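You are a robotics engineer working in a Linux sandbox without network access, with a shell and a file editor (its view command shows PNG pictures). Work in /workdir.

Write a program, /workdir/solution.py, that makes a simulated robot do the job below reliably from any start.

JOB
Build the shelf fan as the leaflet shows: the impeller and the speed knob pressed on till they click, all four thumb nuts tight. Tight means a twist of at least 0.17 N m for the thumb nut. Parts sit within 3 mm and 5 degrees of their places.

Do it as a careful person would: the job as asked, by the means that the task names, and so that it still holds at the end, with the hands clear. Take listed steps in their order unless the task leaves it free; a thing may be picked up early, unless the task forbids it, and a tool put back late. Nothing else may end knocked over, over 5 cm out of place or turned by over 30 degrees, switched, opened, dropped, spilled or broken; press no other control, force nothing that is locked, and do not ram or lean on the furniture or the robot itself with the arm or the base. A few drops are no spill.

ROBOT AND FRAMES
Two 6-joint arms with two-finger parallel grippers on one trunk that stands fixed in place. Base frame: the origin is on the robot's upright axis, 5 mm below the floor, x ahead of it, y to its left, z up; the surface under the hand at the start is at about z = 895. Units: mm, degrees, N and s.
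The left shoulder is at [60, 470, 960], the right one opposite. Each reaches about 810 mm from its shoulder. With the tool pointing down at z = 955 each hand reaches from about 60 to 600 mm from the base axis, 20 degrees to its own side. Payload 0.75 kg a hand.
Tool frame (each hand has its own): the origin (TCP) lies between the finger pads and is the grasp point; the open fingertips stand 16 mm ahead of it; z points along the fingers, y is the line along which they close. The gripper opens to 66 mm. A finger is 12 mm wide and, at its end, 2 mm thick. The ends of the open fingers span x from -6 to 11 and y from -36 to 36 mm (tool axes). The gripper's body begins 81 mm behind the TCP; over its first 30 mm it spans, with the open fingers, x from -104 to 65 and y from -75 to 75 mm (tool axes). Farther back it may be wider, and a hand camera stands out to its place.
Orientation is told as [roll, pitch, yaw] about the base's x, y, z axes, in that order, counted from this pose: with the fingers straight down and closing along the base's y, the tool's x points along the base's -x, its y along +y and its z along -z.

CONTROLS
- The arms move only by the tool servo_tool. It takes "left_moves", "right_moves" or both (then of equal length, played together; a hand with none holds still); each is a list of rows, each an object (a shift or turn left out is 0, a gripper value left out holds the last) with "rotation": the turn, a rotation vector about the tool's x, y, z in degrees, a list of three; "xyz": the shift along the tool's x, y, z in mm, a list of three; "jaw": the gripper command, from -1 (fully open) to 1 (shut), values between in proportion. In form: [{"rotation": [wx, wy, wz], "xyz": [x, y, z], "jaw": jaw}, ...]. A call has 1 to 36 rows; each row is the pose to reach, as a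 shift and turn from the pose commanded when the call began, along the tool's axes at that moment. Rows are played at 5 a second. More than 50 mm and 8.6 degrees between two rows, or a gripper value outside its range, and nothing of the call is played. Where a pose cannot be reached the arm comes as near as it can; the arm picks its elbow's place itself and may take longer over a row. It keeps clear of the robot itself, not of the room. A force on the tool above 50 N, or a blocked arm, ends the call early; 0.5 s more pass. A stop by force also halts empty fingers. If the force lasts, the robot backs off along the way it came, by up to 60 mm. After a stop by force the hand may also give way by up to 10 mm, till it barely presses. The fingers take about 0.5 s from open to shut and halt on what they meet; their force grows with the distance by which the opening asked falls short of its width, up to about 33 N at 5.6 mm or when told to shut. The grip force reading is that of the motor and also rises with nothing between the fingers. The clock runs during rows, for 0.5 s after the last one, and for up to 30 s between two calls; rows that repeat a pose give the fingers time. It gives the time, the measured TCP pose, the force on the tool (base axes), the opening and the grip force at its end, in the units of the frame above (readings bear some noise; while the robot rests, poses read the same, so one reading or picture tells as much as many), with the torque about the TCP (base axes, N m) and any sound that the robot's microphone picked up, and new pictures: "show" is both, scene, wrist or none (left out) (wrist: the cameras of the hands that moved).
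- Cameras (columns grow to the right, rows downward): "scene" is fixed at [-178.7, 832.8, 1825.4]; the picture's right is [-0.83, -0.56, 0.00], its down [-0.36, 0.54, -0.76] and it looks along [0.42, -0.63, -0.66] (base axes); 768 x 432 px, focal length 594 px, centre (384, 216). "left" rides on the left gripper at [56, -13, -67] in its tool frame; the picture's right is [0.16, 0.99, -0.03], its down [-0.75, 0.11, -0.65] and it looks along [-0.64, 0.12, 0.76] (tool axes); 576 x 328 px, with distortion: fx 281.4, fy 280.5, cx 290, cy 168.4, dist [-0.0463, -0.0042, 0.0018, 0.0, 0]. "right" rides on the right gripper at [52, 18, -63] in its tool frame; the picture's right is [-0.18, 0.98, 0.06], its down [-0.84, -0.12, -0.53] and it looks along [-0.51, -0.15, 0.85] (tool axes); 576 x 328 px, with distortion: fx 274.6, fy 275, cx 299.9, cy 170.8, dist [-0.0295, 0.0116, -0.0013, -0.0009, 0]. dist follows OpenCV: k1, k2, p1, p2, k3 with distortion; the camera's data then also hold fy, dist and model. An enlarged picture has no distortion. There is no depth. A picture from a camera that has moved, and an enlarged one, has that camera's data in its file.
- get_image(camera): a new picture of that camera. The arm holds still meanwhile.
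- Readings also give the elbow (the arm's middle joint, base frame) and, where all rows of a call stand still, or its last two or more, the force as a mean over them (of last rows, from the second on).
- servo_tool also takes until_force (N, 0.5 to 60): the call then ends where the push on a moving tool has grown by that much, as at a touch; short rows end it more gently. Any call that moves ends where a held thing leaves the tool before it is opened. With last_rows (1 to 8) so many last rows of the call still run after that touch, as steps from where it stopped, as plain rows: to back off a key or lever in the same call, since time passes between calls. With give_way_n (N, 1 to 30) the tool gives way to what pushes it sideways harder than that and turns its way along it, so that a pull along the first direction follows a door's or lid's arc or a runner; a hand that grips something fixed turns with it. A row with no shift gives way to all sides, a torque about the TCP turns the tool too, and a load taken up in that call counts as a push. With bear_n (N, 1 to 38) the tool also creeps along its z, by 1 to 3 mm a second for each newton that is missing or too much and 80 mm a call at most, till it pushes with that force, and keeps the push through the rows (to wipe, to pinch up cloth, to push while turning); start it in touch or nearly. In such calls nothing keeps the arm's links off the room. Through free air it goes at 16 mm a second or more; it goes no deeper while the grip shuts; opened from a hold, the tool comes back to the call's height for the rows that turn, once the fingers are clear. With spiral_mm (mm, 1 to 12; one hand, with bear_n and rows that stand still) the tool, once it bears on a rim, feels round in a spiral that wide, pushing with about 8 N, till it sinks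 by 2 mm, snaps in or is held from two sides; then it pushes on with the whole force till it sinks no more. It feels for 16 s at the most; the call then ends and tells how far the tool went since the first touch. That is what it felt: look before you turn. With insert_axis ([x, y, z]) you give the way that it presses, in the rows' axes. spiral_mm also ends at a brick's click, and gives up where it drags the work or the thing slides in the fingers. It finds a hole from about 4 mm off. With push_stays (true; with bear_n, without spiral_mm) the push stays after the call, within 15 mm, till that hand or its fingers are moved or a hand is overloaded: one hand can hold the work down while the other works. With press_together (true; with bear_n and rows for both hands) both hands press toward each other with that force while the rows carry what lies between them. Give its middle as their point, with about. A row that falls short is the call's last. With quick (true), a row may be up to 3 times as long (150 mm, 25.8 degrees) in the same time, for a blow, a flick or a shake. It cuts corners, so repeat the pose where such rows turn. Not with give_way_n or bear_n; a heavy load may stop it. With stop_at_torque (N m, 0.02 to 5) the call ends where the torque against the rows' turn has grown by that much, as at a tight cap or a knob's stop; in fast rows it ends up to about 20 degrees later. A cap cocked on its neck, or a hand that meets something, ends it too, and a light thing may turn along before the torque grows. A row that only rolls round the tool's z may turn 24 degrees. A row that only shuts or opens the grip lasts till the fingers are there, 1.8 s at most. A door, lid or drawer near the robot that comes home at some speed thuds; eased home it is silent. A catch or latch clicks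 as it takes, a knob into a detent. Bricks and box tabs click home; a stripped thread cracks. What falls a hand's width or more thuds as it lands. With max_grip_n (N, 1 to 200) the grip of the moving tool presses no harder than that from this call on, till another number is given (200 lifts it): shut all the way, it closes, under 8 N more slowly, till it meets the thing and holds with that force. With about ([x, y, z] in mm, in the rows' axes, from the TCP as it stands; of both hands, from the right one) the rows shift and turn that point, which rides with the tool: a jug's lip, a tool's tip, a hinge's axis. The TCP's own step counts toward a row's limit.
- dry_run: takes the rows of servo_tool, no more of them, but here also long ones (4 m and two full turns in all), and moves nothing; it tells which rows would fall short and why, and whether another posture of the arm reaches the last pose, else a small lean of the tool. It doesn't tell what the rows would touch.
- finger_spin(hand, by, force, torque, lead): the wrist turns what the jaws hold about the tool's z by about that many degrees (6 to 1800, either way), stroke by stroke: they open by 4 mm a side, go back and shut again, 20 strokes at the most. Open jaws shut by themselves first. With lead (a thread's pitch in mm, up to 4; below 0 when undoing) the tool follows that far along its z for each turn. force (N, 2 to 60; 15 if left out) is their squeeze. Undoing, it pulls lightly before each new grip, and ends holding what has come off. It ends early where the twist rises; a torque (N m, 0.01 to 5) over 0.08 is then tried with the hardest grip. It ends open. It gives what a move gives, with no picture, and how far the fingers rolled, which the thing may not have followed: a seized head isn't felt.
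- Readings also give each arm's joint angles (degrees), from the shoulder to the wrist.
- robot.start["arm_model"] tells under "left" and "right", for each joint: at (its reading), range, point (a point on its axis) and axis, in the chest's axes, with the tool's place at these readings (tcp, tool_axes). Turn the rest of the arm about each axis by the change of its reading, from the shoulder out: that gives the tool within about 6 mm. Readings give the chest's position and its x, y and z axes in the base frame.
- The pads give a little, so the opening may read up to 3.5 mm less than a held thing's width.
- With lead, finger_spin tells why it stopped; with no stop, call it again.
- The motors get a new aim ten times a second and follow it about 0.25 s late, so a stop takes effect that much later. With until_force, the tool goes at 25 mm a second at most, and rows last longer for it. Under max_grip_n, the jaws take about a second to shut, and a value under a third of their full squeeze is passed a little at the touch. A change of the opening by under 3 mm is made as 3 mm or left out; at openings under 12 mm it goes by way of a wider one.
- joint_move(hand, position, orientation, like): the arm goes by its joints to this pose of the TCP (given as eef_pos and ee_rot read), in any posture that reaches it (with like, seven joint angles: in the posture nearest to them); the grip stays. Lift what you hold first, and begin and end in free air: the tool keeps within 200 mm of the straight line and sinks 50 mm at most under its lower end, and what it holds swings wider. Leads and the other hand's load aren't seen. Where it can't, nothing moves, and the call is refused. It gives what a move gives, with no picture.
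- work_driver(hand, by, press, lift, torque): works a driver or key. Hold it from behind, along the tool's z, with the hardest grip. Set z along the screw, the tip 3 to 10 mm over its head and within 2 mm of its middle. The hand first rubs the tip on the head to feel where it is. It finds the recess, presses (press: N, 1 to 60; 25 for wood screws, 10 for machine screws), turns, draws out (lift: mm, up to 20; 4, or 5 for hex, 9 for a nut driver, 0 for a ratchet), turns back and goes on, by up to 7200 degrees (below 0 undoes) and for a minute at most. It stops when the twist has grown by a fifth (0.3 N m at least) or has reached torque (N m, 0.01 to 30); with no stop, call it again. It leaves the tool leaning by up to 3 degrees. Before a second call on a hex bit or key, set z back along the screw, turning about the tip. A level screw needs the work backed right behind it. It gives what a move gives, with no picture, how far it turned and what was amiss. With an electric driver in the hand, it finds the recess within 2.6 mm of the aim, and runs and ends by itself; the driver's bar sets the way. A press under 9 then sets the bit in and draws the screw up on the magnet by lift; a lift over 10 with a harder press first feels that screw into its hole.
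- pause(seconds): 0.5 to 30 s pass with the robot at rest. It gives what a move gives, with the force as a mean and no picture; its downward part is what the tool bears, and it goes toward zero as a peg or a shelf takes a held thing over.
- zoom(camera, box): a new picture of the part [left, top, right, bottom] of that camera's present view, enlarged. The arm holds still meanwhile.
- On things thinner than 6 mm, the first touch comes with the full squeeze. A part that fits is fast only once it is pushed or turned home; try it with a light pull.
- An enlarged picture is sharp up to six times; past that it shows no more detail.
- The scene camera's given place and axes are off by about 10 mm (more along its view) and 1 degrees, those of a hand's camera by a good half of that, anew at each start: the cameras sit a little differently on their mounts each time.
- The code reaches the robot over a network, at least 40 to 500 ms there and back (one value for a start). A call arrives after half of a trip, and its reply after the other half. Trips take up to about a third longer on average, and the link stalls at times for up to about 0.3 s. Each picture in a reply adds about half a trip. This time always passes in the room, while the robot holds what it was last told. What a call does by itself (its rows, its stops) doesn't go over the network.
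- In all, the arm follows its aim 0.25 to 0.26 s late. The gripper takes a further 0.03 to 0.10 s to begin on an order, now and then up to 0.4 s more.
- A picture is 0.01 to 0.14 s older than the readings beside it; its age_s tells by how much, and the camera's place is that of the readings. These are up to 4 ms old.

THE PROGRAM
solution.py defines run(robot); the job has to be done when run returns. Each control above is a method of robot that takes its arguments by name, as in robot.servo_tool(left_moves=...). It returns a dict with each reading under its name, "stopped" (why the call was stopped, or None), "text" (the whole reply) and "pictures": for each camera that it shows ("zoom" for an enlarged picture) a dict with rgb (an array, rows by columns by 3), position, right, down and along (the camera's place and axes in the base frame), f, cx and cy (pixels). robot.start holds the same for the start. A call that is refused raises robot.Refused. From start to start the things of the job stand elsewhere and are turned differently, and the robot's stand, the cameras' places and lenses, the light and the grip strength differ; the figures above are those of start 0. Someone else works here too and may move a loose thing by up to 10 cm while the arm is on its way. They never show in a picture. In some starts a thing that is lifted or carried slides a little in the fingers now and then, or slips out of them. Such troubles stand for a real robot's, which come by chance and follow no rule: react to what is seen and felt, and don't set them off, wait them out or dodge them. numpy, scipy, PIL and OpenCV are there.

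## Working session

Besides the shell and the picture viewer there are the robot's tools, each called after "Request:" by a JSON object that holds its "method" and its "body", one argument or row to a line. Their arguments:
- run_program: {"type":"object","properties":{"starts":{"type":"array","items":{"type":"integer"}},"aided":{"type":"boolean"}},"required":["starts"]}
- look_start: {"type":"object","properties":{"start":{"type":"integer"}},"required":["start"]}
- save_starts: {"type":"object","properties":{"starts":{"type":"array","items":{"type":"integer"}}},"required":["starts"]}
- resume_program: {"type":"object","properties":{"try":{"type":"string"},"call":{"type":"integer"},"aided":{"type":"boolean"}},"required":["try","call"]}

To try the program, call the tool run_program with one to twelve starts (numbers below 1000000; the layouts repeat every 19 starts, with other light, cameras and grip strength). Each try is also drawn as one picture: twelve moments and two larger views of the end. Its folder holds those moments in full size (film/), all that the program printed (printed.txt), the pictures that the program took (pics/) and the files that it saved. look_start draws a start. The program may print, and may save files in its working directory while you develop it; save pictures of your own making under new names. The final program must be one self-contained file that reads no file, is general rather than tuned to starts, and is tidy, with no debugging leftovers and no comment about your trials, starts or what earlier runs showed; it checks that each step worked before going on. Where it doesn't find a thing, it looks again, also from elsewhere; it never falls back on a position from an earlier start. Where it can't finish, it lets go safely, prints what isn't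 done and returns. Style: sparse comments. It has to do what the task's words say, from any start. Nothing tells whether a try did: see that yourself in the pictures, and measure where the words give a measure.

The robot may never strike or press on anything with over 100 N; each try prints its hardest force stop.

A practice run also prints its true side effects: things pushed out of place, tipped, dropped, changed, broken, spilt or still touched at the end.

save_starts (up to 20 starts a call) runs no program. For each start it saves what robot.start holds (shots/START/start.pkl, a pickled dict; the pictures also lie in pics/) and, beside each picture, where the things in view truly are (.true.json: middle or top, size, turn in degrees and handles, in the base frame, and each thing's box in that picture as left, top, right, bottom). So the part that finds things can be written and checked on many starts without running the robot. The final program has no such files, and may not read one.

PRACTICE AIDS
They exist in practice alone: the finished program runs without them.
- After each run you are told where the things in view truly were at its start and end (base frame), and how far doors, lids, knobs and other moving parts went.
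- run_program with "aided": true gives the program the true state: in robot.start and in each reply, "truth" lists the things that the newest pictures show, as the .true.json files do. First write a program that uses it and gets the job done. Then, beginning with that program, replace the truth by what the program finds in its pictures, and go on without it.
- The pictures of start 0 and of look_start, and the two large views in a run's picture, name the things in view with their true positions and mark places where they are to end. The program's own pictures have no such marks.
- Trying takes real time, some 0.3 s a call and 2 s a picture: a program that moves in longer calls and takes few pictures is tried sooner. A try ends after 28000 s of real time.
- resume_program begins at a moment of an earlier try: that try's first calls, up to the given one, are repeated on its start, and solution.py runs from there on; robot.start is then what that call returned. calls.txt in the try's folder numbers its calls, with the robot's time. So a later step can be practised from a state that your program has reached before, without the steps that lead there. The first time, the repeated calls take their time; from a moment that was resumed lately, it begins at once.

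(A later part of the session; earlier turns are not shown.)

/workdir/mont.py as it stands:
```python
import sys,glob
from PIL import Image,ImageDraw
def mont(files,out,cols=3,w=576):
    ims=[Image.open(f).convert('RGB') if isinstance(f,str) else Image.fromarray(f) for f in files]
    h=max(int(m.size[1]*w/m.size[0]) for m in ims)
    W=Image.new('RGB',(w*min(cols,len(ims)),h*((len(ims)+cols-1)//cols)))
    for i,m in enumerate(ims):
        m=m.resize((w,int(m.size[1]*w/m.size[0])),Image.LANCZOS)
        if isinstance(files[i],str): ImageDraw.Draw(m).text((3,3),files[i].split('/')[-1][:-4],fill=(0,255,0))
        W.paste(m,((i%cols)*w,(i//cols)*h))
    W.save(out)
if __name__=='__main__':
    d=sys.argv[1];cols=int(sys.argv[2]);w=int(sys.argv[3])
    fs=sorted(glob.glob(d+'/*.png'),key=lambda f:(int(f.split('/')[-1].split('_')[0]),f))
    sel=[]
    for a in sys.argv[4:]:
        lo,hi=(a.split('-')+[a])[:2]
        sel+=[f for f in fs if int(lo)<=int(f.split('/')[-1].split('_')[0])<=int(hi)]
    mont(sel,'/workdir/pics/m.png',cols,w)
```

View /workdir/pics/m.png

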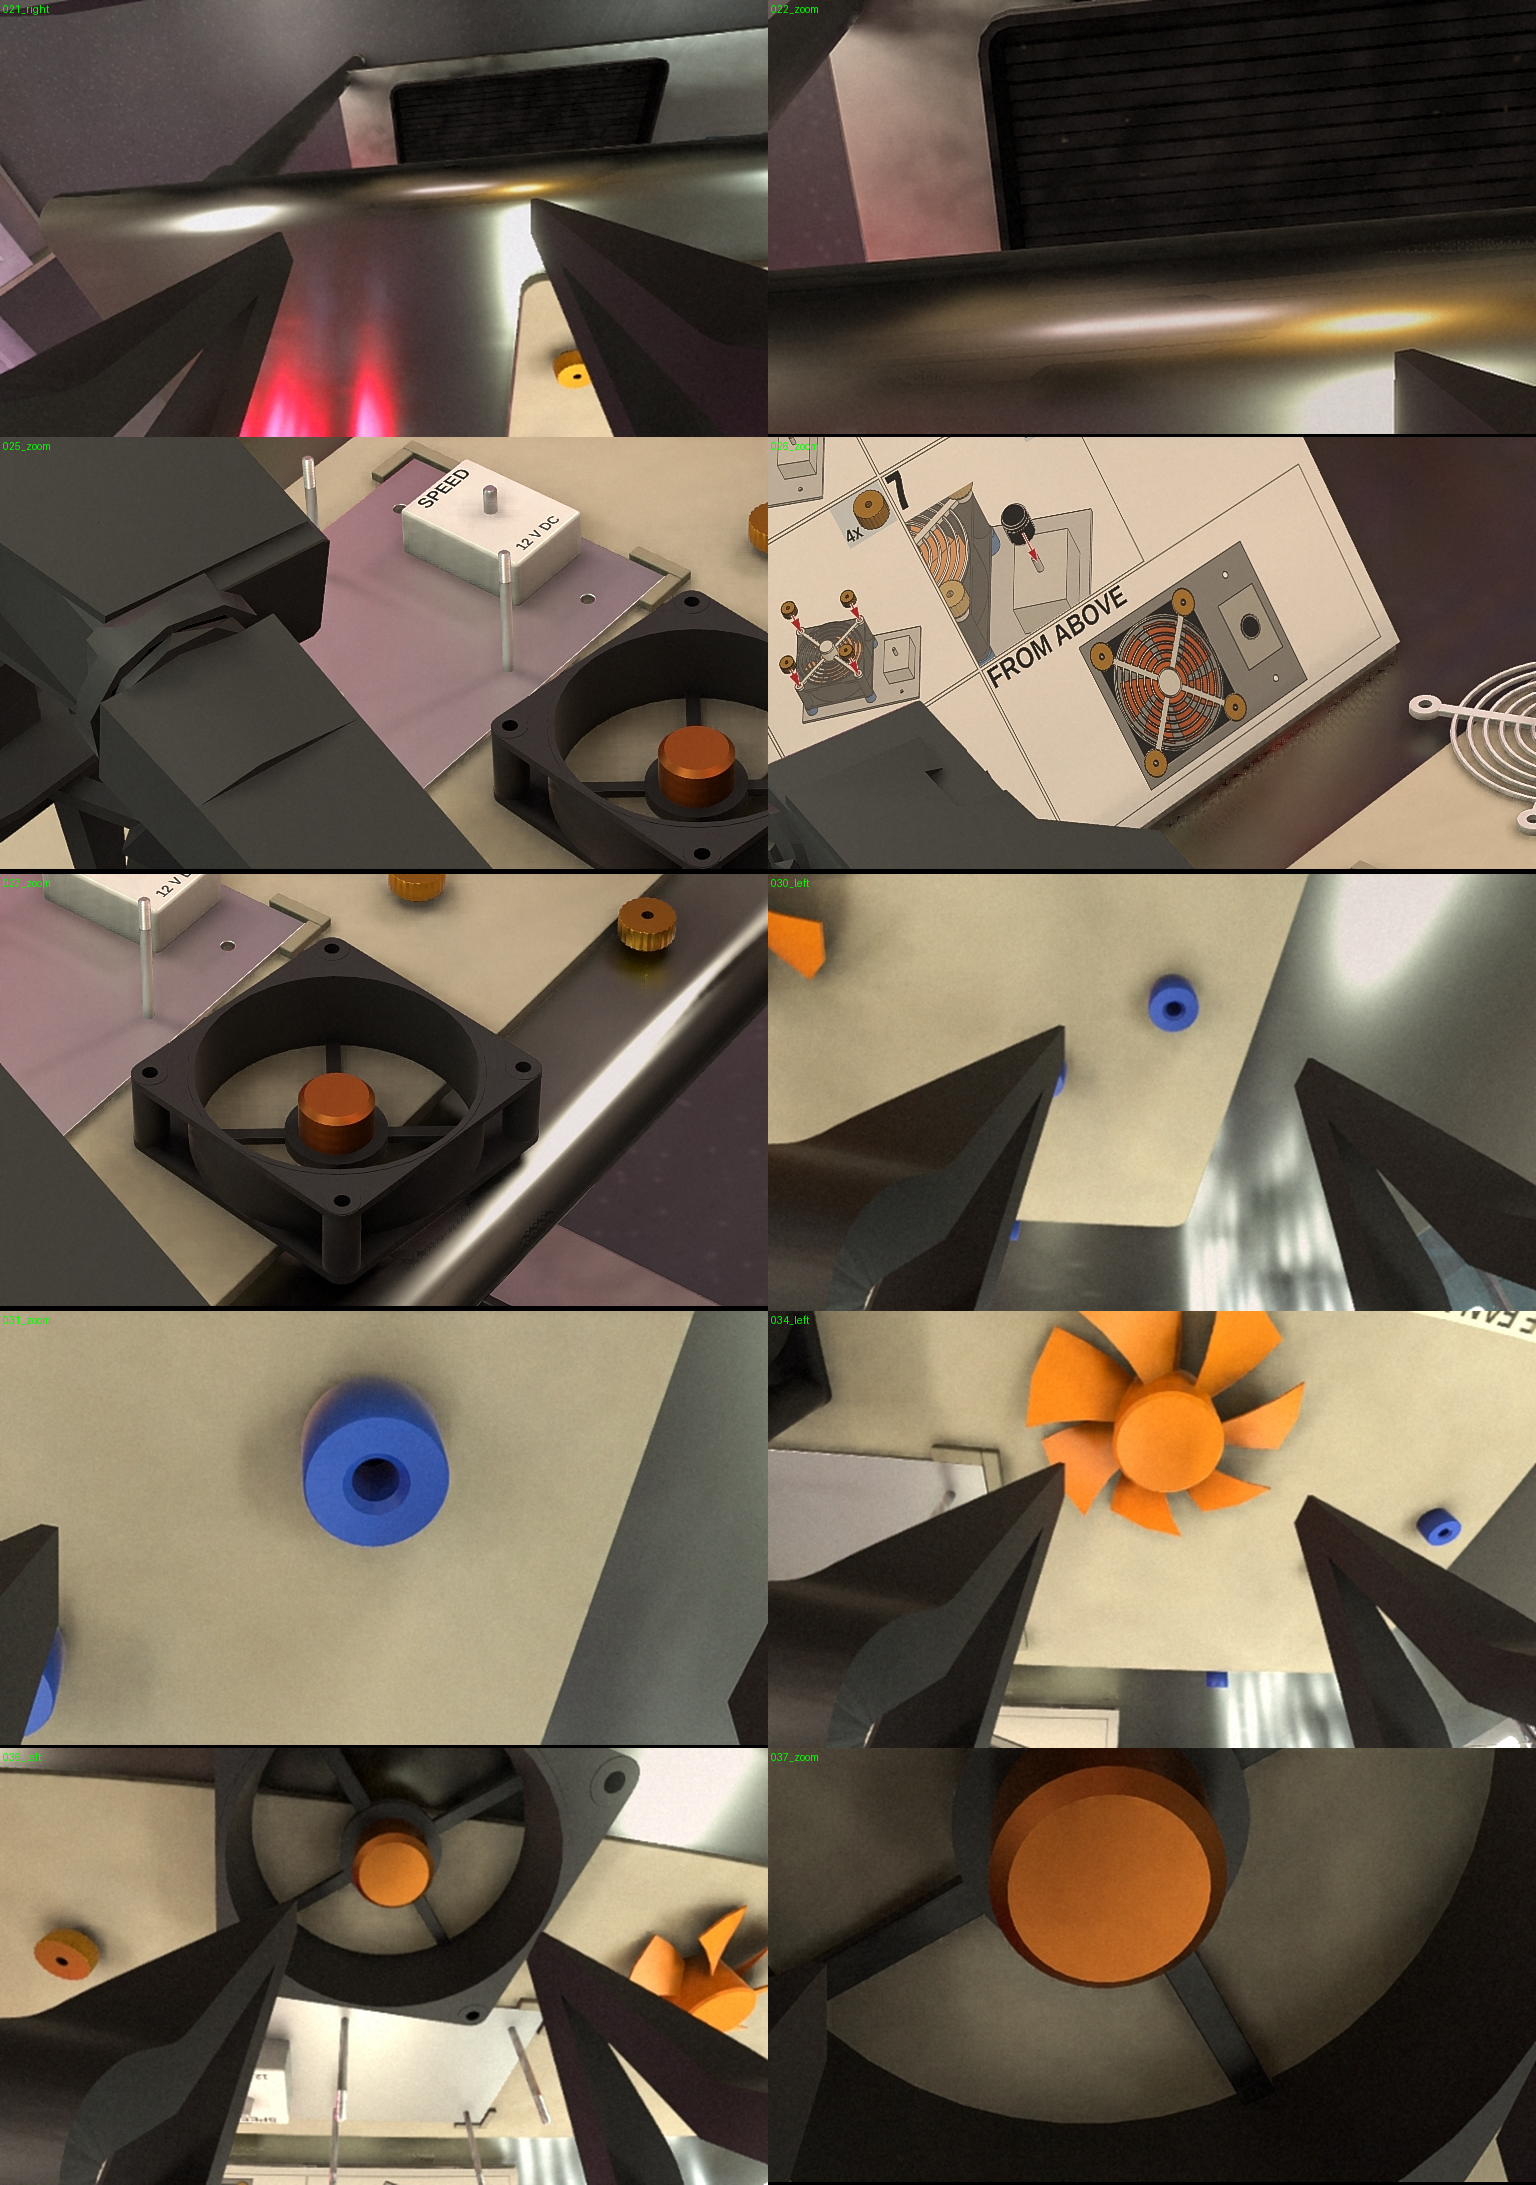

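```bash
cd /workdir; python3 - <<'EOF'
import pickle,json,numpy as np
np.set_printoptions(precision=0,suppress=True,linewidth=200)
for s in range(19):
    st=pickle.load(open(f'shots/{s}/start.pkl','rb'))
    m=st['arm_model']
    seen={}
    for c in ('scene','left','right'):
        for t in json.load(open(f'shots/{s}/pics/000_{c}.true.json'))['things']: seen[t['name']]=t
    sl=np.array(m['left']['point'][1])+st['chest position'];sr=np.array(m['right']['point'][1])+st['chest position']
    if 'wall plate' not in seen: print(s,sl,sr);continue
    t=seen['wall plate'];a=np.radians(t['yaw']);k=t['size'][0]/195
    ex=np.array([np.cos(a),np.sin(a)]);ey=np.array([-ex[1],ex[0]])
    P=[np.array(t['centre'][:2])+k*(ex*(u)+ey*v) for u,v in ((-78,-46),(-78,46),(14,-46),(14,46),(-32,0),(65,0))]
    print(s,sl,sr,np.array([np.linalg.norm(p-sl[:2]) for p in P]),np.array([np.linalg.norm(p-sr[:2]) for p in P]),[np.linalg.norm(np.array(m['left']['point'][i])-m['left']['point'][i+1]).round(1).item() for i in range(2,6)])
EOF
```

```text
0 [ 60. 470. 960.] [  60. -470.  960.] [540. 614. 602. 670. 605. 671.] [712. 766. 637. 696. 701. 628.] [305.9, 200.1, 99.9, 104.7]
1 [ 60. 470. 960.] [  60. -470.  960.] [488. 555. 564. 624. 556. 636.] [677. 733. 598. 662. 666. 590.] [305.9, 200.0, 99.9, 104.7]
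2 [ 60. 470. 960.] [  60. -470.  960.] [606. 676. 678. 742. 674. 750.] [597. 654. 518. 583. 586. 512.] [305.9, 200.0, 100.0, 104.7]
3 [ 60. 470. 960.] [  60. -470.  960.] [586. 648. 662. 718. 652. 732.] [660. 729. 596. 672. 663. 604.] [305.9, 200.0, 100.0, 104.8]
4 [ 60. 470. 960.] [  60. -470.  960.] [492. 559. 563. 622. 557. 632.] [660. 709. 581. 636. 645. 567.] [305.8, 200.0, 100.0, 104.7]
5 [ 60. 470. 960.] [  60. -470.  960.] [617. 696. 678. 751. 684. 749.] [696. 755. 620. 686. 688. 615.] [305.9, 199.9, 100.1, 104.8]
6 [ 60. 470. 960.] [  60. -470.  960.] [483. 559. 554. 621. 552. 627.] [727. 784. 647. 710. 715. 637.] [305.9, 199.9, 100.0, 104.7]
7 [ 60. 470. 960.] [  60. -470.  960.] [689. 759. 765. 829. 759. 838.] [562. 631. 491. 569. 561. 497.] [305.9, 200.0, 100.0, 104.7]
8 [ 60. 470. 960.] [  60. -470.  960.] [615. 671. 694. 743. 679. 761.] [610. 679. 550. 626. 615. 561.] [305.8, 200.0, 100.0, 104.7]
9 [ 60. 470. 960.] [  60. -470.  960.] [640. 699. 716. 770. 705. 785.] [630. 702. 572. 650. 637. 584.] [305.9, 200.0, 100.0, 104.8]
10 [ 60. 470. 960.] [  60. -470.  960.] [719. 787. 793. 856. 787. 866.] [580. 654. 517. 598. 585. 529.] [305.9, 200.0, 100.0, 104.7]
11 [ 60. 470. 960.] [  60. -470.  960.] [609. 678. 681. 744. 676. 752.] [660. 727. 592. 665. 659. 595.] [305.8, 200.0, 100.0, 104.7]
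12 [ 60. 470. 960.] [  60. -470.  960.]
13 [ 60. 470. 960.] [  60. -470.  960.] [673. 727. 753. 802. 737. 821.] [600. 677. 548. 631. 612. 567.] [305.8, 200.1, 100.0, 104.7]
14 [ 60. 470. 960.] [  60. -470.  960.] [587. 659. 654. 719. 653. 723.] [733. 799. 668. 740. 733. 672.] [305.9, 199.9, 100.1, 104.7]
15 [ 60. 470. 960.] [  60. -470.  960.] [625. 697. 694. 760. 692. 766.] [657. 721. 586. 658. 654. 587.] [305.9, 200.0, 100.0, 104.7]
16 [ 60. 470. 960.] [  60. -470.  960.] [656. 722. 733. 793. 724. 805.] [584. 653. 516. 592. 584. 522.] [305.8, 200.0, 100.0, 104.8]
17 [ 60. 470. 960.] [  60. -470.  960.] [592. 665. 658. 724. 658. 727.] [654. 710. 579. 641. 644. 572.] [305.9, 200.0, 100.0, 104.7]
18 [ 60. 470. 960.] [  60. -470.  960.] [608. 682. 671. 739. 673. 740.] [685. 743. 612. 677. 678. 608.] [305.9, 200.0, 100.0, 104.7]
```

```bash
cd /workdir; cat > dev/base0.py <<'EOF'
import numpy as np, pickle, time, os
from scipy.spatial.transform import Rotation as Ro
np.set_printoptions(precision=2,suppress=True,linewidth=200)
DOWN=np.diag([-1.,1.,-1.])
def rpy(r,p,y): return Ro.from_euler('xyz',[r,p,y],degrees=True).as_matrix()@DOWN
def rotv(v): return Ro.from_rotvec(v,degrees=True).as_matrix()
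def logr(R): return Ro.from_matrix(R).as_rotvec(degrees=True)
def lean(l,az): return rpy(0,-l,az)
class Kin:
    def __init__(s,st,h):
        m=st['arm_model'][h];I=[0,1,3,4,5,6]
        C=np.array(st['chest axes']).T;c=np.array(st['chest position'])
        s.q0=np.array(m['at'])[I];s.rng=np.array(m['range'])[I]
        s.P=np.array(m['point'])[I]@C.T+c;A=np.array(m['axis'])[I]@C.T;s.A=A/np.linalg.norm(A,axis=1)[:,None]
        s.p0=C@m['tcp']+c;s.R0=Ro.from_matrix(C@np.array(m['tool_axes']).T).as_matrix();s.sh=s.P[1]
    def fk(s,q):
        R=np.eye(3);t=np.zeros(3);P=[];A=[]
        for i in range(6):
            P.append(R@s.P[i]+t);A.append(R@s.A[i])
            Q=rotv(s.A[i]*(q[i]-s.q0[i]));t=t+R@(s.P[i]-Q@s.P[i]);R=R@Q
        p=R@s.p0+t;A=np.array(A)
        return p,R@s.R0,np.vstack([np.radians(np.cross(A,p-np.array(P))).T,A.T])
    def ik(s,p,R,q):
        q=np.array(q,float)
        for _ in range(60):
            a,B,J=s.fk(q);e=np.r_[p-a,logr(R@B.T)]
            if np.abs(e).max()<1e-3:return q,True
            d=np.linalg.solve(J.T@J+1e-4*np.eye(6),J.T@e);q=np.clip(q+d*min(1,15/np.abs(d).max()),s.rng[:,0],s.rng[:,1])
        return q,False
class Log:
    def __init__(s,robot):
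        s.r=robot;s.log=[];s.Refused=robot.Refused;s.start=robot.start;s.truth=robot.start.get('truth')
    def __getattr__(s,n):
        def f(**k):
            d=getattr(s.r,n)(**k)
            if 'truth' in d:s.truth=d['truth']
            s.log.append((n,k,{a:b for a,b in d.items() if a!='pictures'},{}))
            return d
        return f
    def save(s): pickle.dump(({a:b for a,b in s.start.items() if a!='pictures'},s.log),open('log.pkl','wb'))
class Arm:
    def __init__(s,robot,h):
        st=robot.start
        if 'arm_model' not in st: st=pickle.load(open('/workdir/shots/0/start.pkl','rb'))
        s.k=Kin(st,h);s.r=robot;s.h=h;s.upd(robot.start);s.cp=s.p.copy();s.cR=s.R.copy()
    def upd(s,d):
        s.d=d;s.p=np.array(d[s.h+'_eef_pos']);s.R=rpy(*d[s.h+'_ee_rot']);s.F=np.array(d[s.h+'_ft_force']);s.T=np.array(d[s.h+'_ft_torque']);s.w=d[s.h+'_grip_width'];s.q=np.array(d[s.h+'_joint angles'])[[0,1,3,4,5,6]]
    def rows(s,rows,**k):
        d=s.r.servo_tool(**{s.h+'_moves':rows},**k);s.upd(d);return d
    def az(s,p): return np.degrees(np.arctan2(p[1]-s.k.sh[1],p[0]-s.k.sh[0]))
    def path(s,poses,jaw=None,**k):
        rows=[dict(xyz=(s.cR.T@(p-s.cp)).tolist(),rotation=logr(s.cR.T@R).tolist()) for p,R in poses]
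        if jaw is not None:
            for r in rows:r['jaw']=jaw
        d=s.rows(rows,**k);s.cp,s.cR=poses[-1]
        s.r.log[-1][3].update(h=s.h,cp=s.cp,cR=s.cR)
        if d['stopped']:print('STOP',d['stopped'])
        s.extra()
        return d
    def extra(s):
        for l in s.d['text'].split('\n'):
            if not l.startswith(('time_s','left_','right_','chest')) and 'joints allow' not in l:print('   >>',l)
    def cmd(s,p=None,R=None,step=30,jaw=None,hold=0,**k):
        if R is None:R=s.cR
        if p is None:p=s.cp
        dp=np.array(p,float)-s.cp;w=logr(s.cR.T@R)
        n=int(max(1,np.ceil(np.linalg.norm(dp)/step),np.ceil(np.linalg.norm(w)/8)))
        return s.path([(s.cp+dp*min(i,n)/n,s.cR@rotv(w*min(i,n)/n)) for i in range(1,n+1+hold)],jaw,**k)
    def info(s,t=''):
        print(t,'t',s.d['time_s'],'cmd',s.cp,'err',s.p-s.cp,'rot',logr(s.R@s.cR.T),'F',s.F,'T',s.T,'w',s.w)
def thing(robot,n):
    return [t for t in robot.truth if t['name']==n]
def run(robot):
    robot=Log(robot)
    try: main(robot)
    finally: robot.save()
EOF
cat dev/base0.py > solution.py; cat >> solution.py <<'EOF'
def main(robot):
    rng=np.random.default_rng(0)
    L=Arm(robot,'left');R=Arm(robot,'right')
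    R.cmd([330,-250,1080]);
    for A,sg in ((L,1),(R,-1)):
        for c,l in (([400,250*sg,1020],0),([500,60*sg,1030],40)):
            c=np.array(c,float);R0=lean(l,A.az(c))
            A.cmd(c,R0);A.info();print(A.q)
            for i in range(25):
                A.cmd(c+rng.uniform(-15,15,3),rotv(rng.uniform(-4,4,3))@R0)
            A.cmd(c,R0)
            for ax in range(3):
                for dd in [1]*10+[-1]*10:
                    A.cmd(A.cp+np.eye(3)[ax]*dd*1.5)
            for i in range(4):
                A.cmd(hold=5);A.info()
        if sg==1: A.cmd([400,200,1030],lean(30,-45))
    R.cmd([380,-80,1060],lean(40,60));R.info()
    robot.get_image(camera='right')
    robot.get_image(camera='left')
    robot.get_image(camera='scene')
    R.cmd([380,-60,1060],lean(55,75));R.info()
    robot.get_image(camera='right')
    robot.get_image(camera='left')
    robot.zoom(camera='scene',box=[300,80,500,200])
EOF
```

```text
(no output)
```

Request:
{"method": "run_program", "body": {
  "starts": [0],
  "aided": true
}}

```text
start 0: the program ran to its end; ended at 343 s after 374 calls; force stops 0; side effects: none; picture: runs/004_start0/film.png
truly, at the start (base frame, mm): fan frame middle [362.0, 34.0, 920.0], turned 171.0 degrees; finger guard middle [559.0, -202.0, 911.0], turned -25.0 degrees; spacer middle [497.0, 309.0, 908.0], turned -65.0 degrees; spacer middle [463.0, 355.0, 908.0], turned -67.0 degrees; spacer middle [623.0, 274.0, 904.0], turned 123.0 degrees; spacer middle [360.0, 378.0, 908.0], turned 135.0 degrees; fan impeller middle [420.0, 208.0, 916.0], turned 80.0 degrees; thumb nut middle [393.0, -197.0, 910.0], turned -109.0 degrees; thumb nut middle [417.0, -105.0, 910.0], turned -45.0 degrees; thumb nut middle [329.0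, -139.0, 902.0], turned -83.0 degrees; thumb nut middle [400.0, -284.0, 910.0], turned 51.0 degrees; speed knob middle [513.0, -302.0, 911.0], turned 86.0 degrees; shelf fan kit board middle [477.0, 36.0, 901.0], turned -92.0 degrees; wall plate middle [510.0, 35.0, 933.0], turned -92.0 degrees
truly, at the end (base frame, mm): fan frame middle [362.0, 34.0, 920.0], turned 171.0 degrees; finger guard middle [559.0, -202.0, 911.0], turned -25.0 degrees; spacer middle [497.0, 309.0, 908.0], turned -65.0 degrees; spacer middle [463.0, 355.0, 908.0], turned -67.0 degrees; spacer middle [623.0, 274.0, 904.0], turned 123.0 degrees; spacer middle [360.0, 378.0, 908.0], turned 135.0 degrees; fan impeller middle [420.0, 208.0, 916.0], turned 80.0 degrees; thumb nut middle [393.0, -197.0, 910.0], turned -109.0 degrees; thumb nut middle [417.0, -105.0, 910.0], turned -45.0 degrees; thumb nut middle [329.0, -139.0, 902.0], turned -83.0 degrees; thumb nut middle [400.0, -284.0, 910.0], turned 51.0 degrees; speed knob middle [513.0, -302.0, 911.0], turned 86.0 degrees; wall plate middle [510.0, 35.0, 933.0], turned -92.0 degrees; shelf fan kit board middle [477.0, 36.0, 901.0], turned -92.0 degrees; fan leaflet middle [773.0, -11.0, 1028.0], turned -92.0 degrees
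1 4.3] rot [-0.3  -0.28 -0.  ] F [-0.3  0.3  1.9] T [ 0.05  0.04 -0.01] w 65.9
 t 83.7 cmd [ 400.  250. 1020.] err [2.1 0.1 4.3] rot [-0.3  -0.28 -0.  ] F [0.6 0.3 2.3] T [ 0.08  0.01 -0.02] w 65.9
 t 85.5 cmd [ 400.  250. 1020.] err [2.1 0.1 4.3] rot [-0.3  -0.28 -0.  ] F [0.7 0.  2.3] T [ 0.03  0.03 -0.01] w 65.9
 t 87.8 cmd [ 500.   60. 1030.] err [-0.3  5.1 -5. ] rot [0.83 1.01 0.31] F [-4.   3.7 -1. ] T [0.03 0.08 0.02] w 65.9
[42.6 23.5 72.3  0.  45.5  0. ]
 t 164.3 cmd [ 500.   60. 1030.] err [2.7 1.3 4. ] rot [ 0.24 -0.08  0.16] F [1.6 0.  1.5] T [ 0.03  0.   -0.02] w 65.9
 t 166.2 cmd [ 500.   60. 1030.] err [2.7 1.3 4. ] rot [ 0.24 -0.08  0.16] F [0.  0.1 1.7] T [ 0.07  0.07 -0.06] w 65.9
 t 168.0 cmd [ 500.   60. 1030.] err [2.7 1.3 4. ] rot [ 0.24 -0.08  0.16] F [ 0.5 -0.2  1.4] T [ 0.06  0.07 -0.01] w 65.9
 t 169.9 cmd [ 500.   60. 1030.] err [2.7 1.3 4. ] rot [ 0.24 -0.08  0.16] F [ 0.8 -0.4  1.5] T [ 0.02  0.05 -0.01] w 65.9
 t 173.5 cmd [ 400. -250. 1020.] err [-4.8  0.6 -0.7] rot [ 0.59  0.38 -0.11] F [-2.2 -1.9 -1.3] T [-0.01  0.   -0.05] w 65.9
[33.1  8.4 87.2  0.7 84.4  0.2]
 t 249.4 cmd [ 400. -250. 1020.] err [ 0.2  0.9 -1.8] rot [ 0.37  0.36 -0.11] F [2.6 1.1 0.4] T [-0.04  0.02 -0.05] w 65.9
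 t 251.3 cmd [ 400. -250. 1020.] err [ 0.2  0.9 -1.8] rot [ 0.37  0.36 -0.11] F [2.7 2.5 1.5] T [-0.06  0.02 -0.05] w 65.9
 t 253.2 cmd [ 400. -250. 1020.] err [ 0.2  0.9 -1.8] rot [ 0.37  0.36 -0.11] F [2.7 1.1 1.7] T [-0.08  0.02 -0.03] w 65.9
 t 255.0 cmd [ 400. -250. 1020.] err [ 0.2  0.9 -1.8] rot [ 0.37  0.36 -0.11] F [2.8 1.  1.5] T [-0.06  0.03 -0.01] w 65.9
 t 257.5 cmd [ 500.  -60. 1030.] err [ 1.7 -5.6 -2.5] rot [-0.02  0.93 -0.58] F [-2.8 -3.4 -0.3] T [-0.03  0.09  0.01] w 65.9
[42.3 23.4 72.2  0.8 45.1 -0.3]
 t 333.0 cmd [ 500.  -60. 1030.] err [-0.5  2.2 -7.3] rot [-0.02  0.93  0.02] F [3.8 3.2 0.8] T [-0.02  0.07 -0.01] w 65.9
 t 334.8 cmd [ 500.  -60. 1030.] err [-0.5  2.2 -7.3] rot [-0.02  0.93  0.02] F [3.6 4.  0.6] T [-0.03  0.06  0.01] w 65.9
 t 336.7 cmd [ 500.  -60. 1030.] err [-0.6  2.2 -7.3] rot [-0.02  0.93  0.02] F [4.8 3.6 0.3] T [-0.03  0.05  0.  ] w 65.9
 t 338.5 cmd [ 500.  -60. 1030.] err [-0.6  2.2 -7.3] rot [-0.02  0.93  0.02] F [4.3 4.7 0.9] T [-0.03  0.06  0.  ] w 65.9
 t 340.1 cmd [ 380.  -80. 1060.] err [ 5.9 -0.2 -1.7] rot [-0.02  0.37 -0.34] F [3.2 3.  1.3] T [ 0.03 -0.04 -0.03] w 65.9
 t 342.1 cmd [ 380.  -60. 1060.] err [-1.3  1.   6.8] rot [ 0.27 -0.54  0.24] F [0.4 0.9 1.1] T [-0.03  0.04  0.02] w 65.9
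```

```bash
cd /workdir; d=$(ls -d runs/*|tail -1); echo $d; python3 mont.py $d/pics 3 576 1-999; cat > an1.py <<EOF
exec(open('dev/base0.py').read())
st,log=pickle.load(open('$d/log.pkl','rb'))
import matplotlib
EOF
python3 an1.py
```

```text
runs/004_start0Traceback (most recent call last):
  File "/workdir/an1.py", line 3, in <module>
    import matplotlib
ModuleNotFoundError: No module named 'matplotlib'
```

View /workdir/pics/m.png

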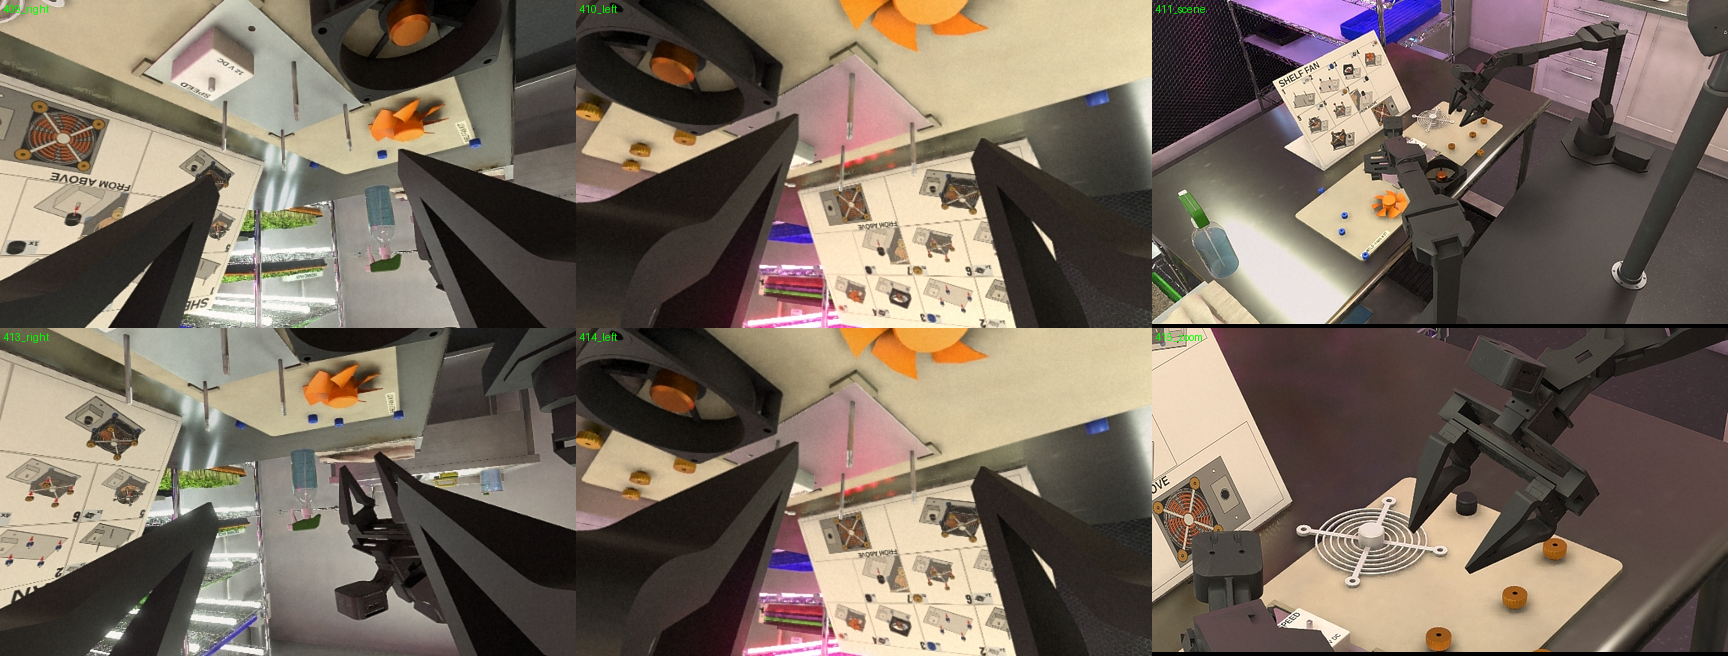

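```bash
cd /workdir; cat > plot.py <<'EOF'
import numpy as np,cv2
def plot(panels,out='/workdir/pics/m.png',cols=3,w=500,h=200):
    rows=(len(panels)+cols-1)//cols;im=np.full((rows*h,cols*w,3),255,np.uint8)
    C=[(200,0,0),(0,0,220),(0,150,0),(0,150,200),(150,0,150),(80,80,80)]
    for i,(t,ser) in enumerate(panels):
        ser=[(np.arange(len(s)),np.array(s)) if not isinstance(s,tuple) else (np.array(s[0]),np.array(s[1])) for s in ser]
        x0,y0=(i%cols)*w,(i//cols)*h;X=np.concatenate([s[0] for s in ser]);Y=np.concatenate([s[1] for s in ser])
        for k,(x,y) in enumerate(ser):
            P=np.c_[x0+10+(x-X.min())/(np.ptp(X)+1e-9)*(w-20),y0+h-8-(y-Y.min())/(np.ptp(Y)+1e-9)*(h-28)].astype(np.int32)
            cv2.polylines(im,[P],False,C[k%6],1,cv2.LINE_AA)
            for p in P:cv2.circle(im,tuple(p.tolist()),1,C[k%6],-1)
        cv2.putText(im,'%s y[%.2f,%.2f] x[%.1f,%.1f]'%(t,Y.min(),Y.max(),X.min(),X.max()),(x0+5,y0+13),0,0.42,(0,0,0),1,cv2.LINE_AA);cv2.rectangle(im,(x0,y0),(x0+w,y0+h),(180,180,180))
    cv2.imwrite(out,im)
EOF
cat > an1.py <<'EOF'
exec(open('dev/base0.py').read())
from plot import plot
st,log=pickle.load(open('runs/004_start0/log.pkl','rb'))
pan=[]
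for h in ('left','right'):
    k=Kin(st,h);E=[];Q=[];T=[];D=[]
    for n,a,d,x in log:
        if x.get('h')!=h:continue
        q=np.array(d[h+'_joint angles'])[[0,1,3,4,5,6]]
        qm,_=k.ik(np.array(d[h+'_eef_pos']),rpy(*d[h+'_ee_rot']),q);qc,_=k.ik(x['cp'],x['cR'],q)
        J=k.fk(qm)[2].copy();J[:3]=np.degrees(J[:3])/1000
        E.append(qc-qm);Q.append(qm);D.append(qm-q);T.append(J.T@np.r_[d[h+'_ft_force'],d[h+'_ft_torque']])
    E=np.array(E);Q=np.array(Q);T=np.array(T);print(h,np.mean(D,0),np.std(D,0))
    for i in range(6):
        pf=np.polyfit(E[:,i],T[:,i],1);print(i,'Nm/deg',pf,np.std(T[:,i]-np.polyval(pf,E[:,i])).round(2))
        pan.append((h+str(i),[E[:,i],np.clip(np.diff(Q[:,i],prepend=Q[0,i]),-.3,.3)]))
plot(pan,cols=2,w=900,h=170)
EOF
python3 an1.py
```

```text
left [ 0.01  0.04 -0.03  0.02 -0.01 -0.02] [0.04 0.04 0.06 0.06 0.06 0.07]
0 Nm/deg [-0.4  -0.01] 0.26
1 Nm/deg [0.02 0.12] 0.52
2 Nm/deg [-1.63  0.5 ] 0.68
3 Nm/deg [ 0.06 -0.02] 0.1
4 Nm/deg [0.8  0.33] 0.72
5 Nm/deg [-0.07 -0.  ] 0.03
right [-0.01 -0.02  0.05  0.01 -0.02 -0.01] [0.03 0.04 0.05 0.04 0.06 0.05]
0 Nm/deg [-0.32  0.06] 0.26
1 Nm/deg [0.08 0.22] 0.48
2 Nm/deg [-1.86 -0.8 ] 0.61
3 Nm/deg [0.03 0.01] 0.1
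4 Nm/deg [ 1.31 -0.26] 0.65
5 Nm/deg [-0.08  0.02] 0.03
```

View /workdir/pics/m.png

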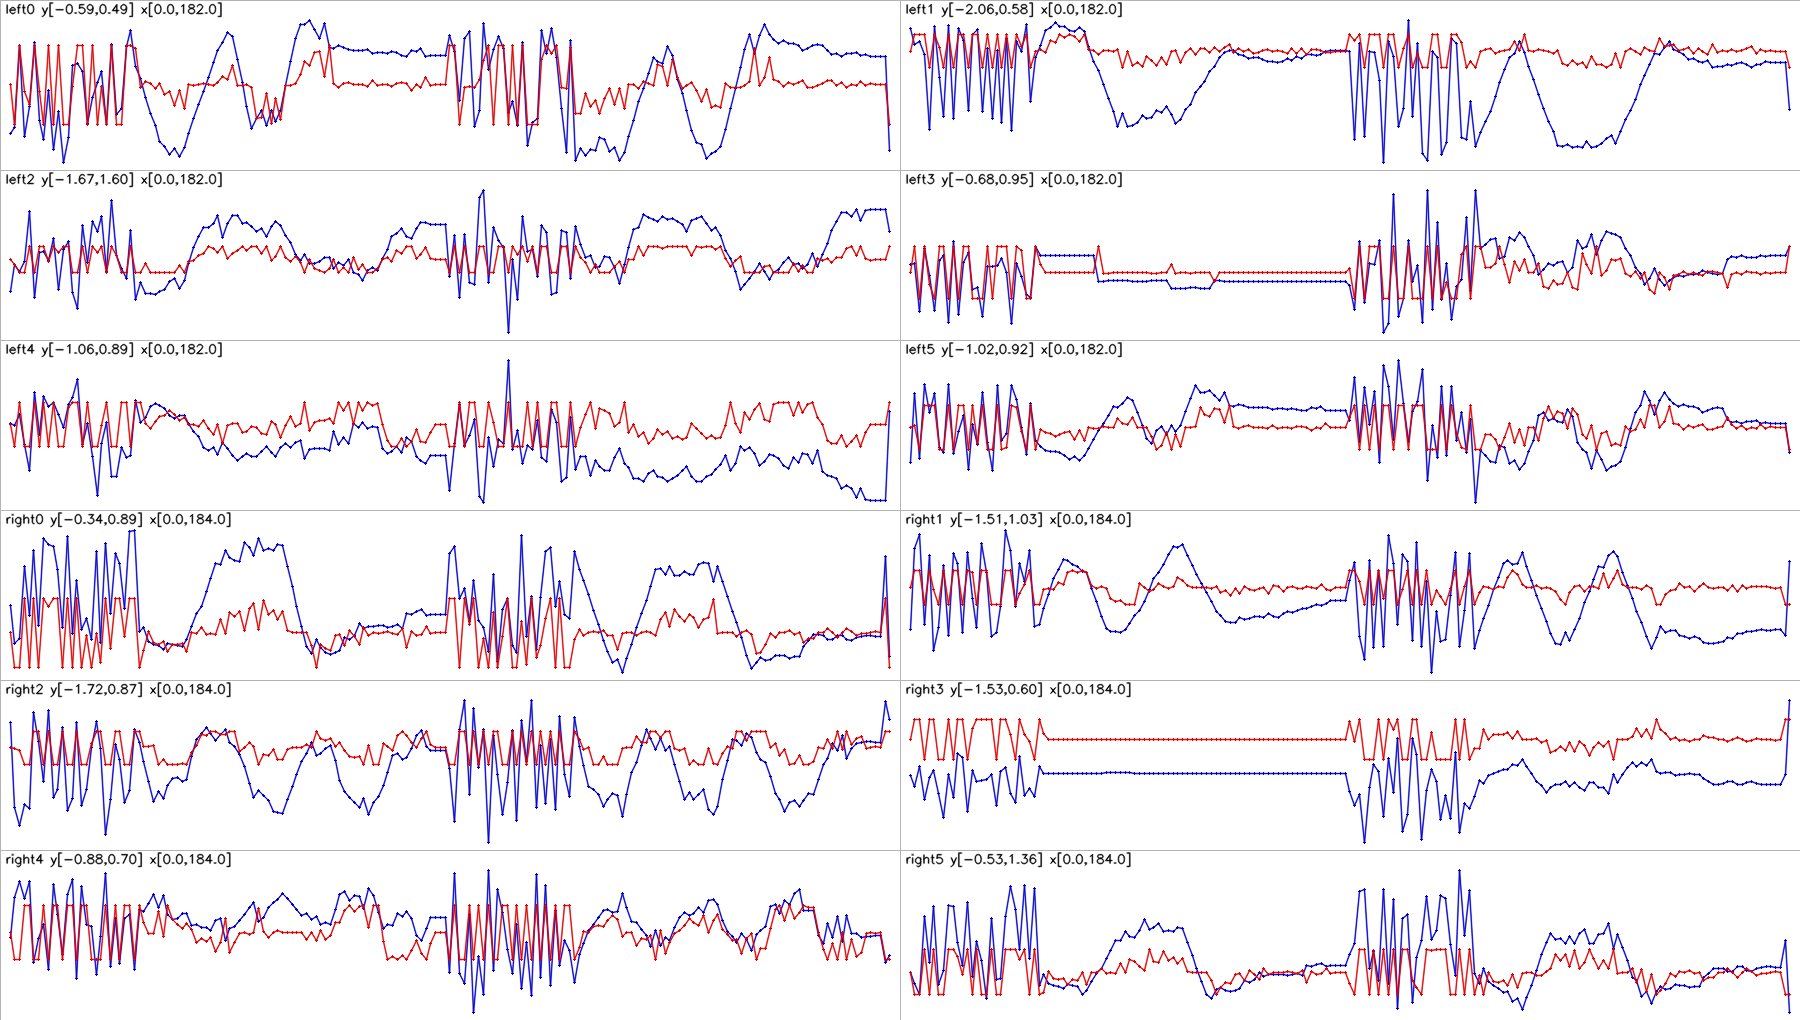

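```bash
cd /workdir; cat >> dev/base0.py <<'EOF'
def qmeas(A):
    p,R,J=A.k.fk(A.q);W=np.array([1,1,1,1,1,1.])
    e=np.r_[A.p-p,logr(A.R@R.T)]
    return A.q+np.linalg.solve(J.T@J+0.3*np.eye(6),J.T@e)
def settle(A,p,R,tol=0.4,n=8,v=False):
    p=np.array(p,float)
    if not hasattr(A,'up'):
        A.up=np.array([.3,.4,.5,.2,.1,.2]);A.dn=-np.array([.3,.9,.5,.2,.3,.2])
    q=qmeas(A);qt,ok=A.k.ik(p,R,q)
    if not ok:print('unreachable',p);return
    for it in range(n):
        J=A.k.fk(q)[2];e=qt-q;lev=np.maximum(np.linalg.norm(J[:3],axis=0),1.5)
        if np.linalg.norm((p-A.p)*[1,1,.6])<tol and np.abs(e).max()<.4:break
        mv=np.abs(e*lev)>tol*.4
        qc=qt+np.where(mv,np.where(e>0,A.up,A.dn),(A.up+A.dn)/2)
        big=np.abs(e).max()>2
        if big:qc=qt+(A.up+A.dn)/2
        cp,cR,_=A.k.fk(qc);A.cmd(cp,cR,hold=1)
        q2=qmeas(A);dq=q2-q
        for i in range(6):
            if abs(dq[i])>max(.25/lev[i],0):
                if dq[i]>0:A.up[i]=qc[i]-q2[i]
                else:A.dn[i]=qc[i]-q2[i]
            elif mv[i] and not big:
                if e[i]>0:A.up[i]=qc[i]-q2[i]+.02
                else:A.dn[i]=qc[i]-q2[i]-.02
        q=q2
        if v:print('   ',it,A.p-p,qt-q,A.up,A.dn)
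    return it
def proj(pic,P):
    d=np.array(P)-pic['position'];z=d@pic['along']
    return np.array([pic['cx']+pic['f']*(d@pic['right'])/z,pic['cy']+pic.get('fy',pic['f'])*(d@pic['down'])/z])
EOF
cat dev/base0.py > solution.py; cat >> solution.py <<'EOF'
def main(robot):
    rng=np.random.default_rng(0)
    R=A=Arm(robot,'right')
    R.cmd([330,-250,1080]);
    for c,l in (([400,-300,1000],0),([520,-100,1030],35)):
        c=np.array(c,float);R0=lean(l,A.az(c))
        for i in range(12):
            p=c+rng.uniform(-3,3,3)
            n=settle(A,p,R0,v=i in(0,5));print(n,A.p-p)
    A.cmd([400,-300,1000],lean(0,25))
    for j in (-1,0,.6,1):
        A.cmd(jaw=j,hold=2);A.info()
        robot.get_image(camera='right')
    robot.zoom(camera='right',box=[240,130,368,202])
EOF
```

```text
(no output)
```

Request:
{"method": "run_program", "body": {
  "starts": [7],
  "aided": true
}}

```text
start 7: the program ran to its end; ended at 183 s after 179 calls; force stops 0; side effects: none; picture: runs/005_start7/film.png
truly, at the start (base frame, mm): fan frame middle [538.0, 15.0, 916.0], turned 6.0 degrees; finger guard middle [537.0, -383.0, 906.0], turned 8.0 degrees; spacer middle [545.0, 137.0, 903.0], turned 15.0 degrees; spacer middle [467.0, 243.0, 895.0], turned -132.0 degrees; spacer middle [553.0, 108.0, 903.0], turned 179.0 degrees; spacer middle [533.0, 186.0, 903.0], turned -50.0 degrees; fan impeller middle [404.0, 25.0, 912.0], turned -44.0 degrees; thumb nut middle [353.0, -307.0, 905.0], turned 123.0 degrees; thumb nut middle [326.0, -338.0, 905.0], turned -178.0 degrees; thumb nut middle [355.0, -481.0, 905.0], turned -159.0 degrees; thumb nut middle [450.0, -499.0, 905.0], turned 20.0 degrees; speed knob middle [448.0, -383.0, 906.0], turned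 -53.0 degrees; shelf fan kit board middle [474.0, -169.0, 896.0], turned -96.0 degrees; wall plate middle [509.0, -173.0, 930.0], turned -96.0 degrees
truly, at the end (base frame, mm): fan frame middle [538.0, 15.0, 916.0], turned 6.0 degrees; finger guard middle [537.0, -383.0, 906.0], turned 8.0 degrees; spacer middle [545.0, 137.0, 903.0], turned 15.0 degrees; spacer middle [467.0, 243.0, 895.0], turned -132.0 degrees; spacer middle [553.0, 108.0, 903.0], turned 179.0 degrees; spacer middle [533.0, 186.0, 903.0], turned -50.0 degrees; fan impeller middle [404.0, 25.0, 912.0], turned -44.0 degrees; thumb nut middle [353.0, -307.0, 905.0], turned 123.0 degrees; thumb nut middle [326.0, -338.0, 905.0], turned -178.0 degrees; thumb nut middle [355.0, -481.0, 905.0], turned -159.0 degrees; thumb nut middle [450.0, -499.0, 905.0], turned 20.0 degrees; speed knob middle [448.0, -383.0, 906.0], turned -53.0 degrees; wall plate middle [509.0, -173.0, 930.0], turned -96.0 degrees; shelf fan kit board middle [474.0, -169.0, 896.0], turned -96.0 degrees; fan leaflet middle [744.0, -301.0, 1022.0], turned -100.0 degrees
 0.53 -0.4  -0.03  0.26] [-0.21 -0.94 -0.6  -0.34 -0.43  0.02]
    1 [-0.55 -0.28 -0.75] [ 0.    0.22 -0.42 -0.    0.4  -0.25] [ 0.38  0.42  0.11 -0.4  -0.03  0.26] [-0.21 -0.73 -0.6  -0.34 -0.02 -0.25]
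    2 [ 0.35 -0.08  0.15] [ 0.03 -0.03  0.07  0.   -0.02 -0.13] [ 0.38  0.39  0.11 -0.4  -0.05  0.26] [-0.21 -0.73 -0.52 -0.34 -0.02 -0.4 ]
3 [ 0.35 -0.08  0.15]
6 [-0.3   0.06  0.03]
7 [ 0.15 -0.52 -0.08]
2 [ 0.31 -0.1   0.22]
7 [ 0.21  1.49 -0.6 ]
7 [ 0.37  0.47 -0.81]
7 [ 0.27  0.05 -0.76]
    0 [-0.42 -2.84  4.4 ] [ 0.16  0.45  0.16  0.1  -0.7  -0.35] [ 0.23 -0.12  0.18 -0.32 -0.32 -0.19] [-0.27 -0.67  0.1  -0.17 -0.89  0.05]
    1 [ 1.68 -0.94  3.3 ] [ 0.1   0.18  0.15  0.27  0.18 -0.34] [ 0.33  0.06  0.34 -0.32 -0.32 -0.19] [-0.27 -0.67  0.1  -0.05 -0.71 -0.32]
    2 [ 0.88 -0.64  1.6 ] [ 0.11  0.08  0.1  -0.01  0.03  0.18] [ 0.46  0.14  0.44 -0.34 -0.29 -0.19] [-0.27 -0.67  0.1  -0.05 -0.71 -0.13]
    3 [-0.32  0.66  1.  ] [-0.06  0.04  0.07 -0.02  0.    0.2 ] [ 0.4   0.18  0.54 -0.34 -0.29  0.03] [-0.27 -0.67  0.1  -0.05 -0.71 -0.13]
    4 [-0.32  0.46 -1.7 ] [-0.1  -0.15 -0.01  0.16 -0.04  0.14] [-0.37  0.03  0.53 -0.34 -0.29  0.19] [-0.27 -0.67  0.1  -0.04 -0.71 -0.13]
    5 [ 0.38  0.46 -2.  ] [-0.   -0.16 -0.12 -0.02  0.27  0.16] [-0.37  0.03  0.19 -0.36 -0.29  0.37] [-0.28 -0.85  0.1  -0.04 -0.23 -0.13]
    6 [-0.52 -0.74 -2.8 ] [ 0.03 -0.15 -0.11 -0.03 -0.25  0.18] [-0.37  0.03  0.19 -0.36 -0.53  0.57] [-0.29 -1.02 -0.03 -0.04 -0.23 -0.13]
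    7 [ 0.18 -1.24 -2.4 ] [ 0.01 -0.13 -0.1   0.34 -0.17 -0.45] [-0.33  0.03  0.19 -0.36 -0.53  0.12] [-0.29 -1.16 -0.16  0.14 -0.4  -0.13]
7 [ 0.18 -1.24 -2.4 ]
7 [ 0.25 -0.43  0.17]
7 [-0.07 -0.33  1.25]
7 [ 0.96  0.34 -0.44]
7 [0.3  0.2  2.68]
    0 [-0.04  0.04 -0.25] [-0.05 -0.08  0.13  0.16 -0.18 -0.15] [ 0.05  0.07  0.14 -0.05 -0.36  0.15] [-0.16 -1.21 -0.16  0.07 -0.46 -0.11]
1 [-0.04  0.04 -0.25]
7 [-0.62 -0.5  -1.3 ]
7 [-0.38  0.92 -1.91]
7 [-1.63  1.41  2.56]
4 [ 0.22  0.31 -0.13]
7 [-0.4  -0.55 -1.59]
7 [ 1.87 -1.97  0.34]
 t 178.3 cmd [ 400. -300. 1000.] err [ 1.3  2.3 -4. ] rot [0.24 0.44 0.1 ] F [3.2 2.3 1.3] T [ 0.01 -0.06 -0.07] w 66.1
 t 179.8 cmd [ 400. -300. 1000.] err [ 1.3  2.3 -4. ] rot [0.23 0.44 0.2 ] F [3.5 2.6 0.6] T [-0.02 -0.03 -0.04] w 32.9
 t 181.4 cmd [ 400. -300. 1000.] err [ 1.3  2.3 -4. ] rot [0.23 0.44 0.4 ] F [3.6 1.9 0. ] T [ 0.   -0.02 -0.04] w 13.0
 t 183.0 cmd [ 400. -300. 1000.] err [ 1.3  2.3 -4. ] rot [0.23 0.44 0.4 ] F [ 2.6  2.2 -0.7] T [-0.05 -0.04  0.01] w 0.0
```

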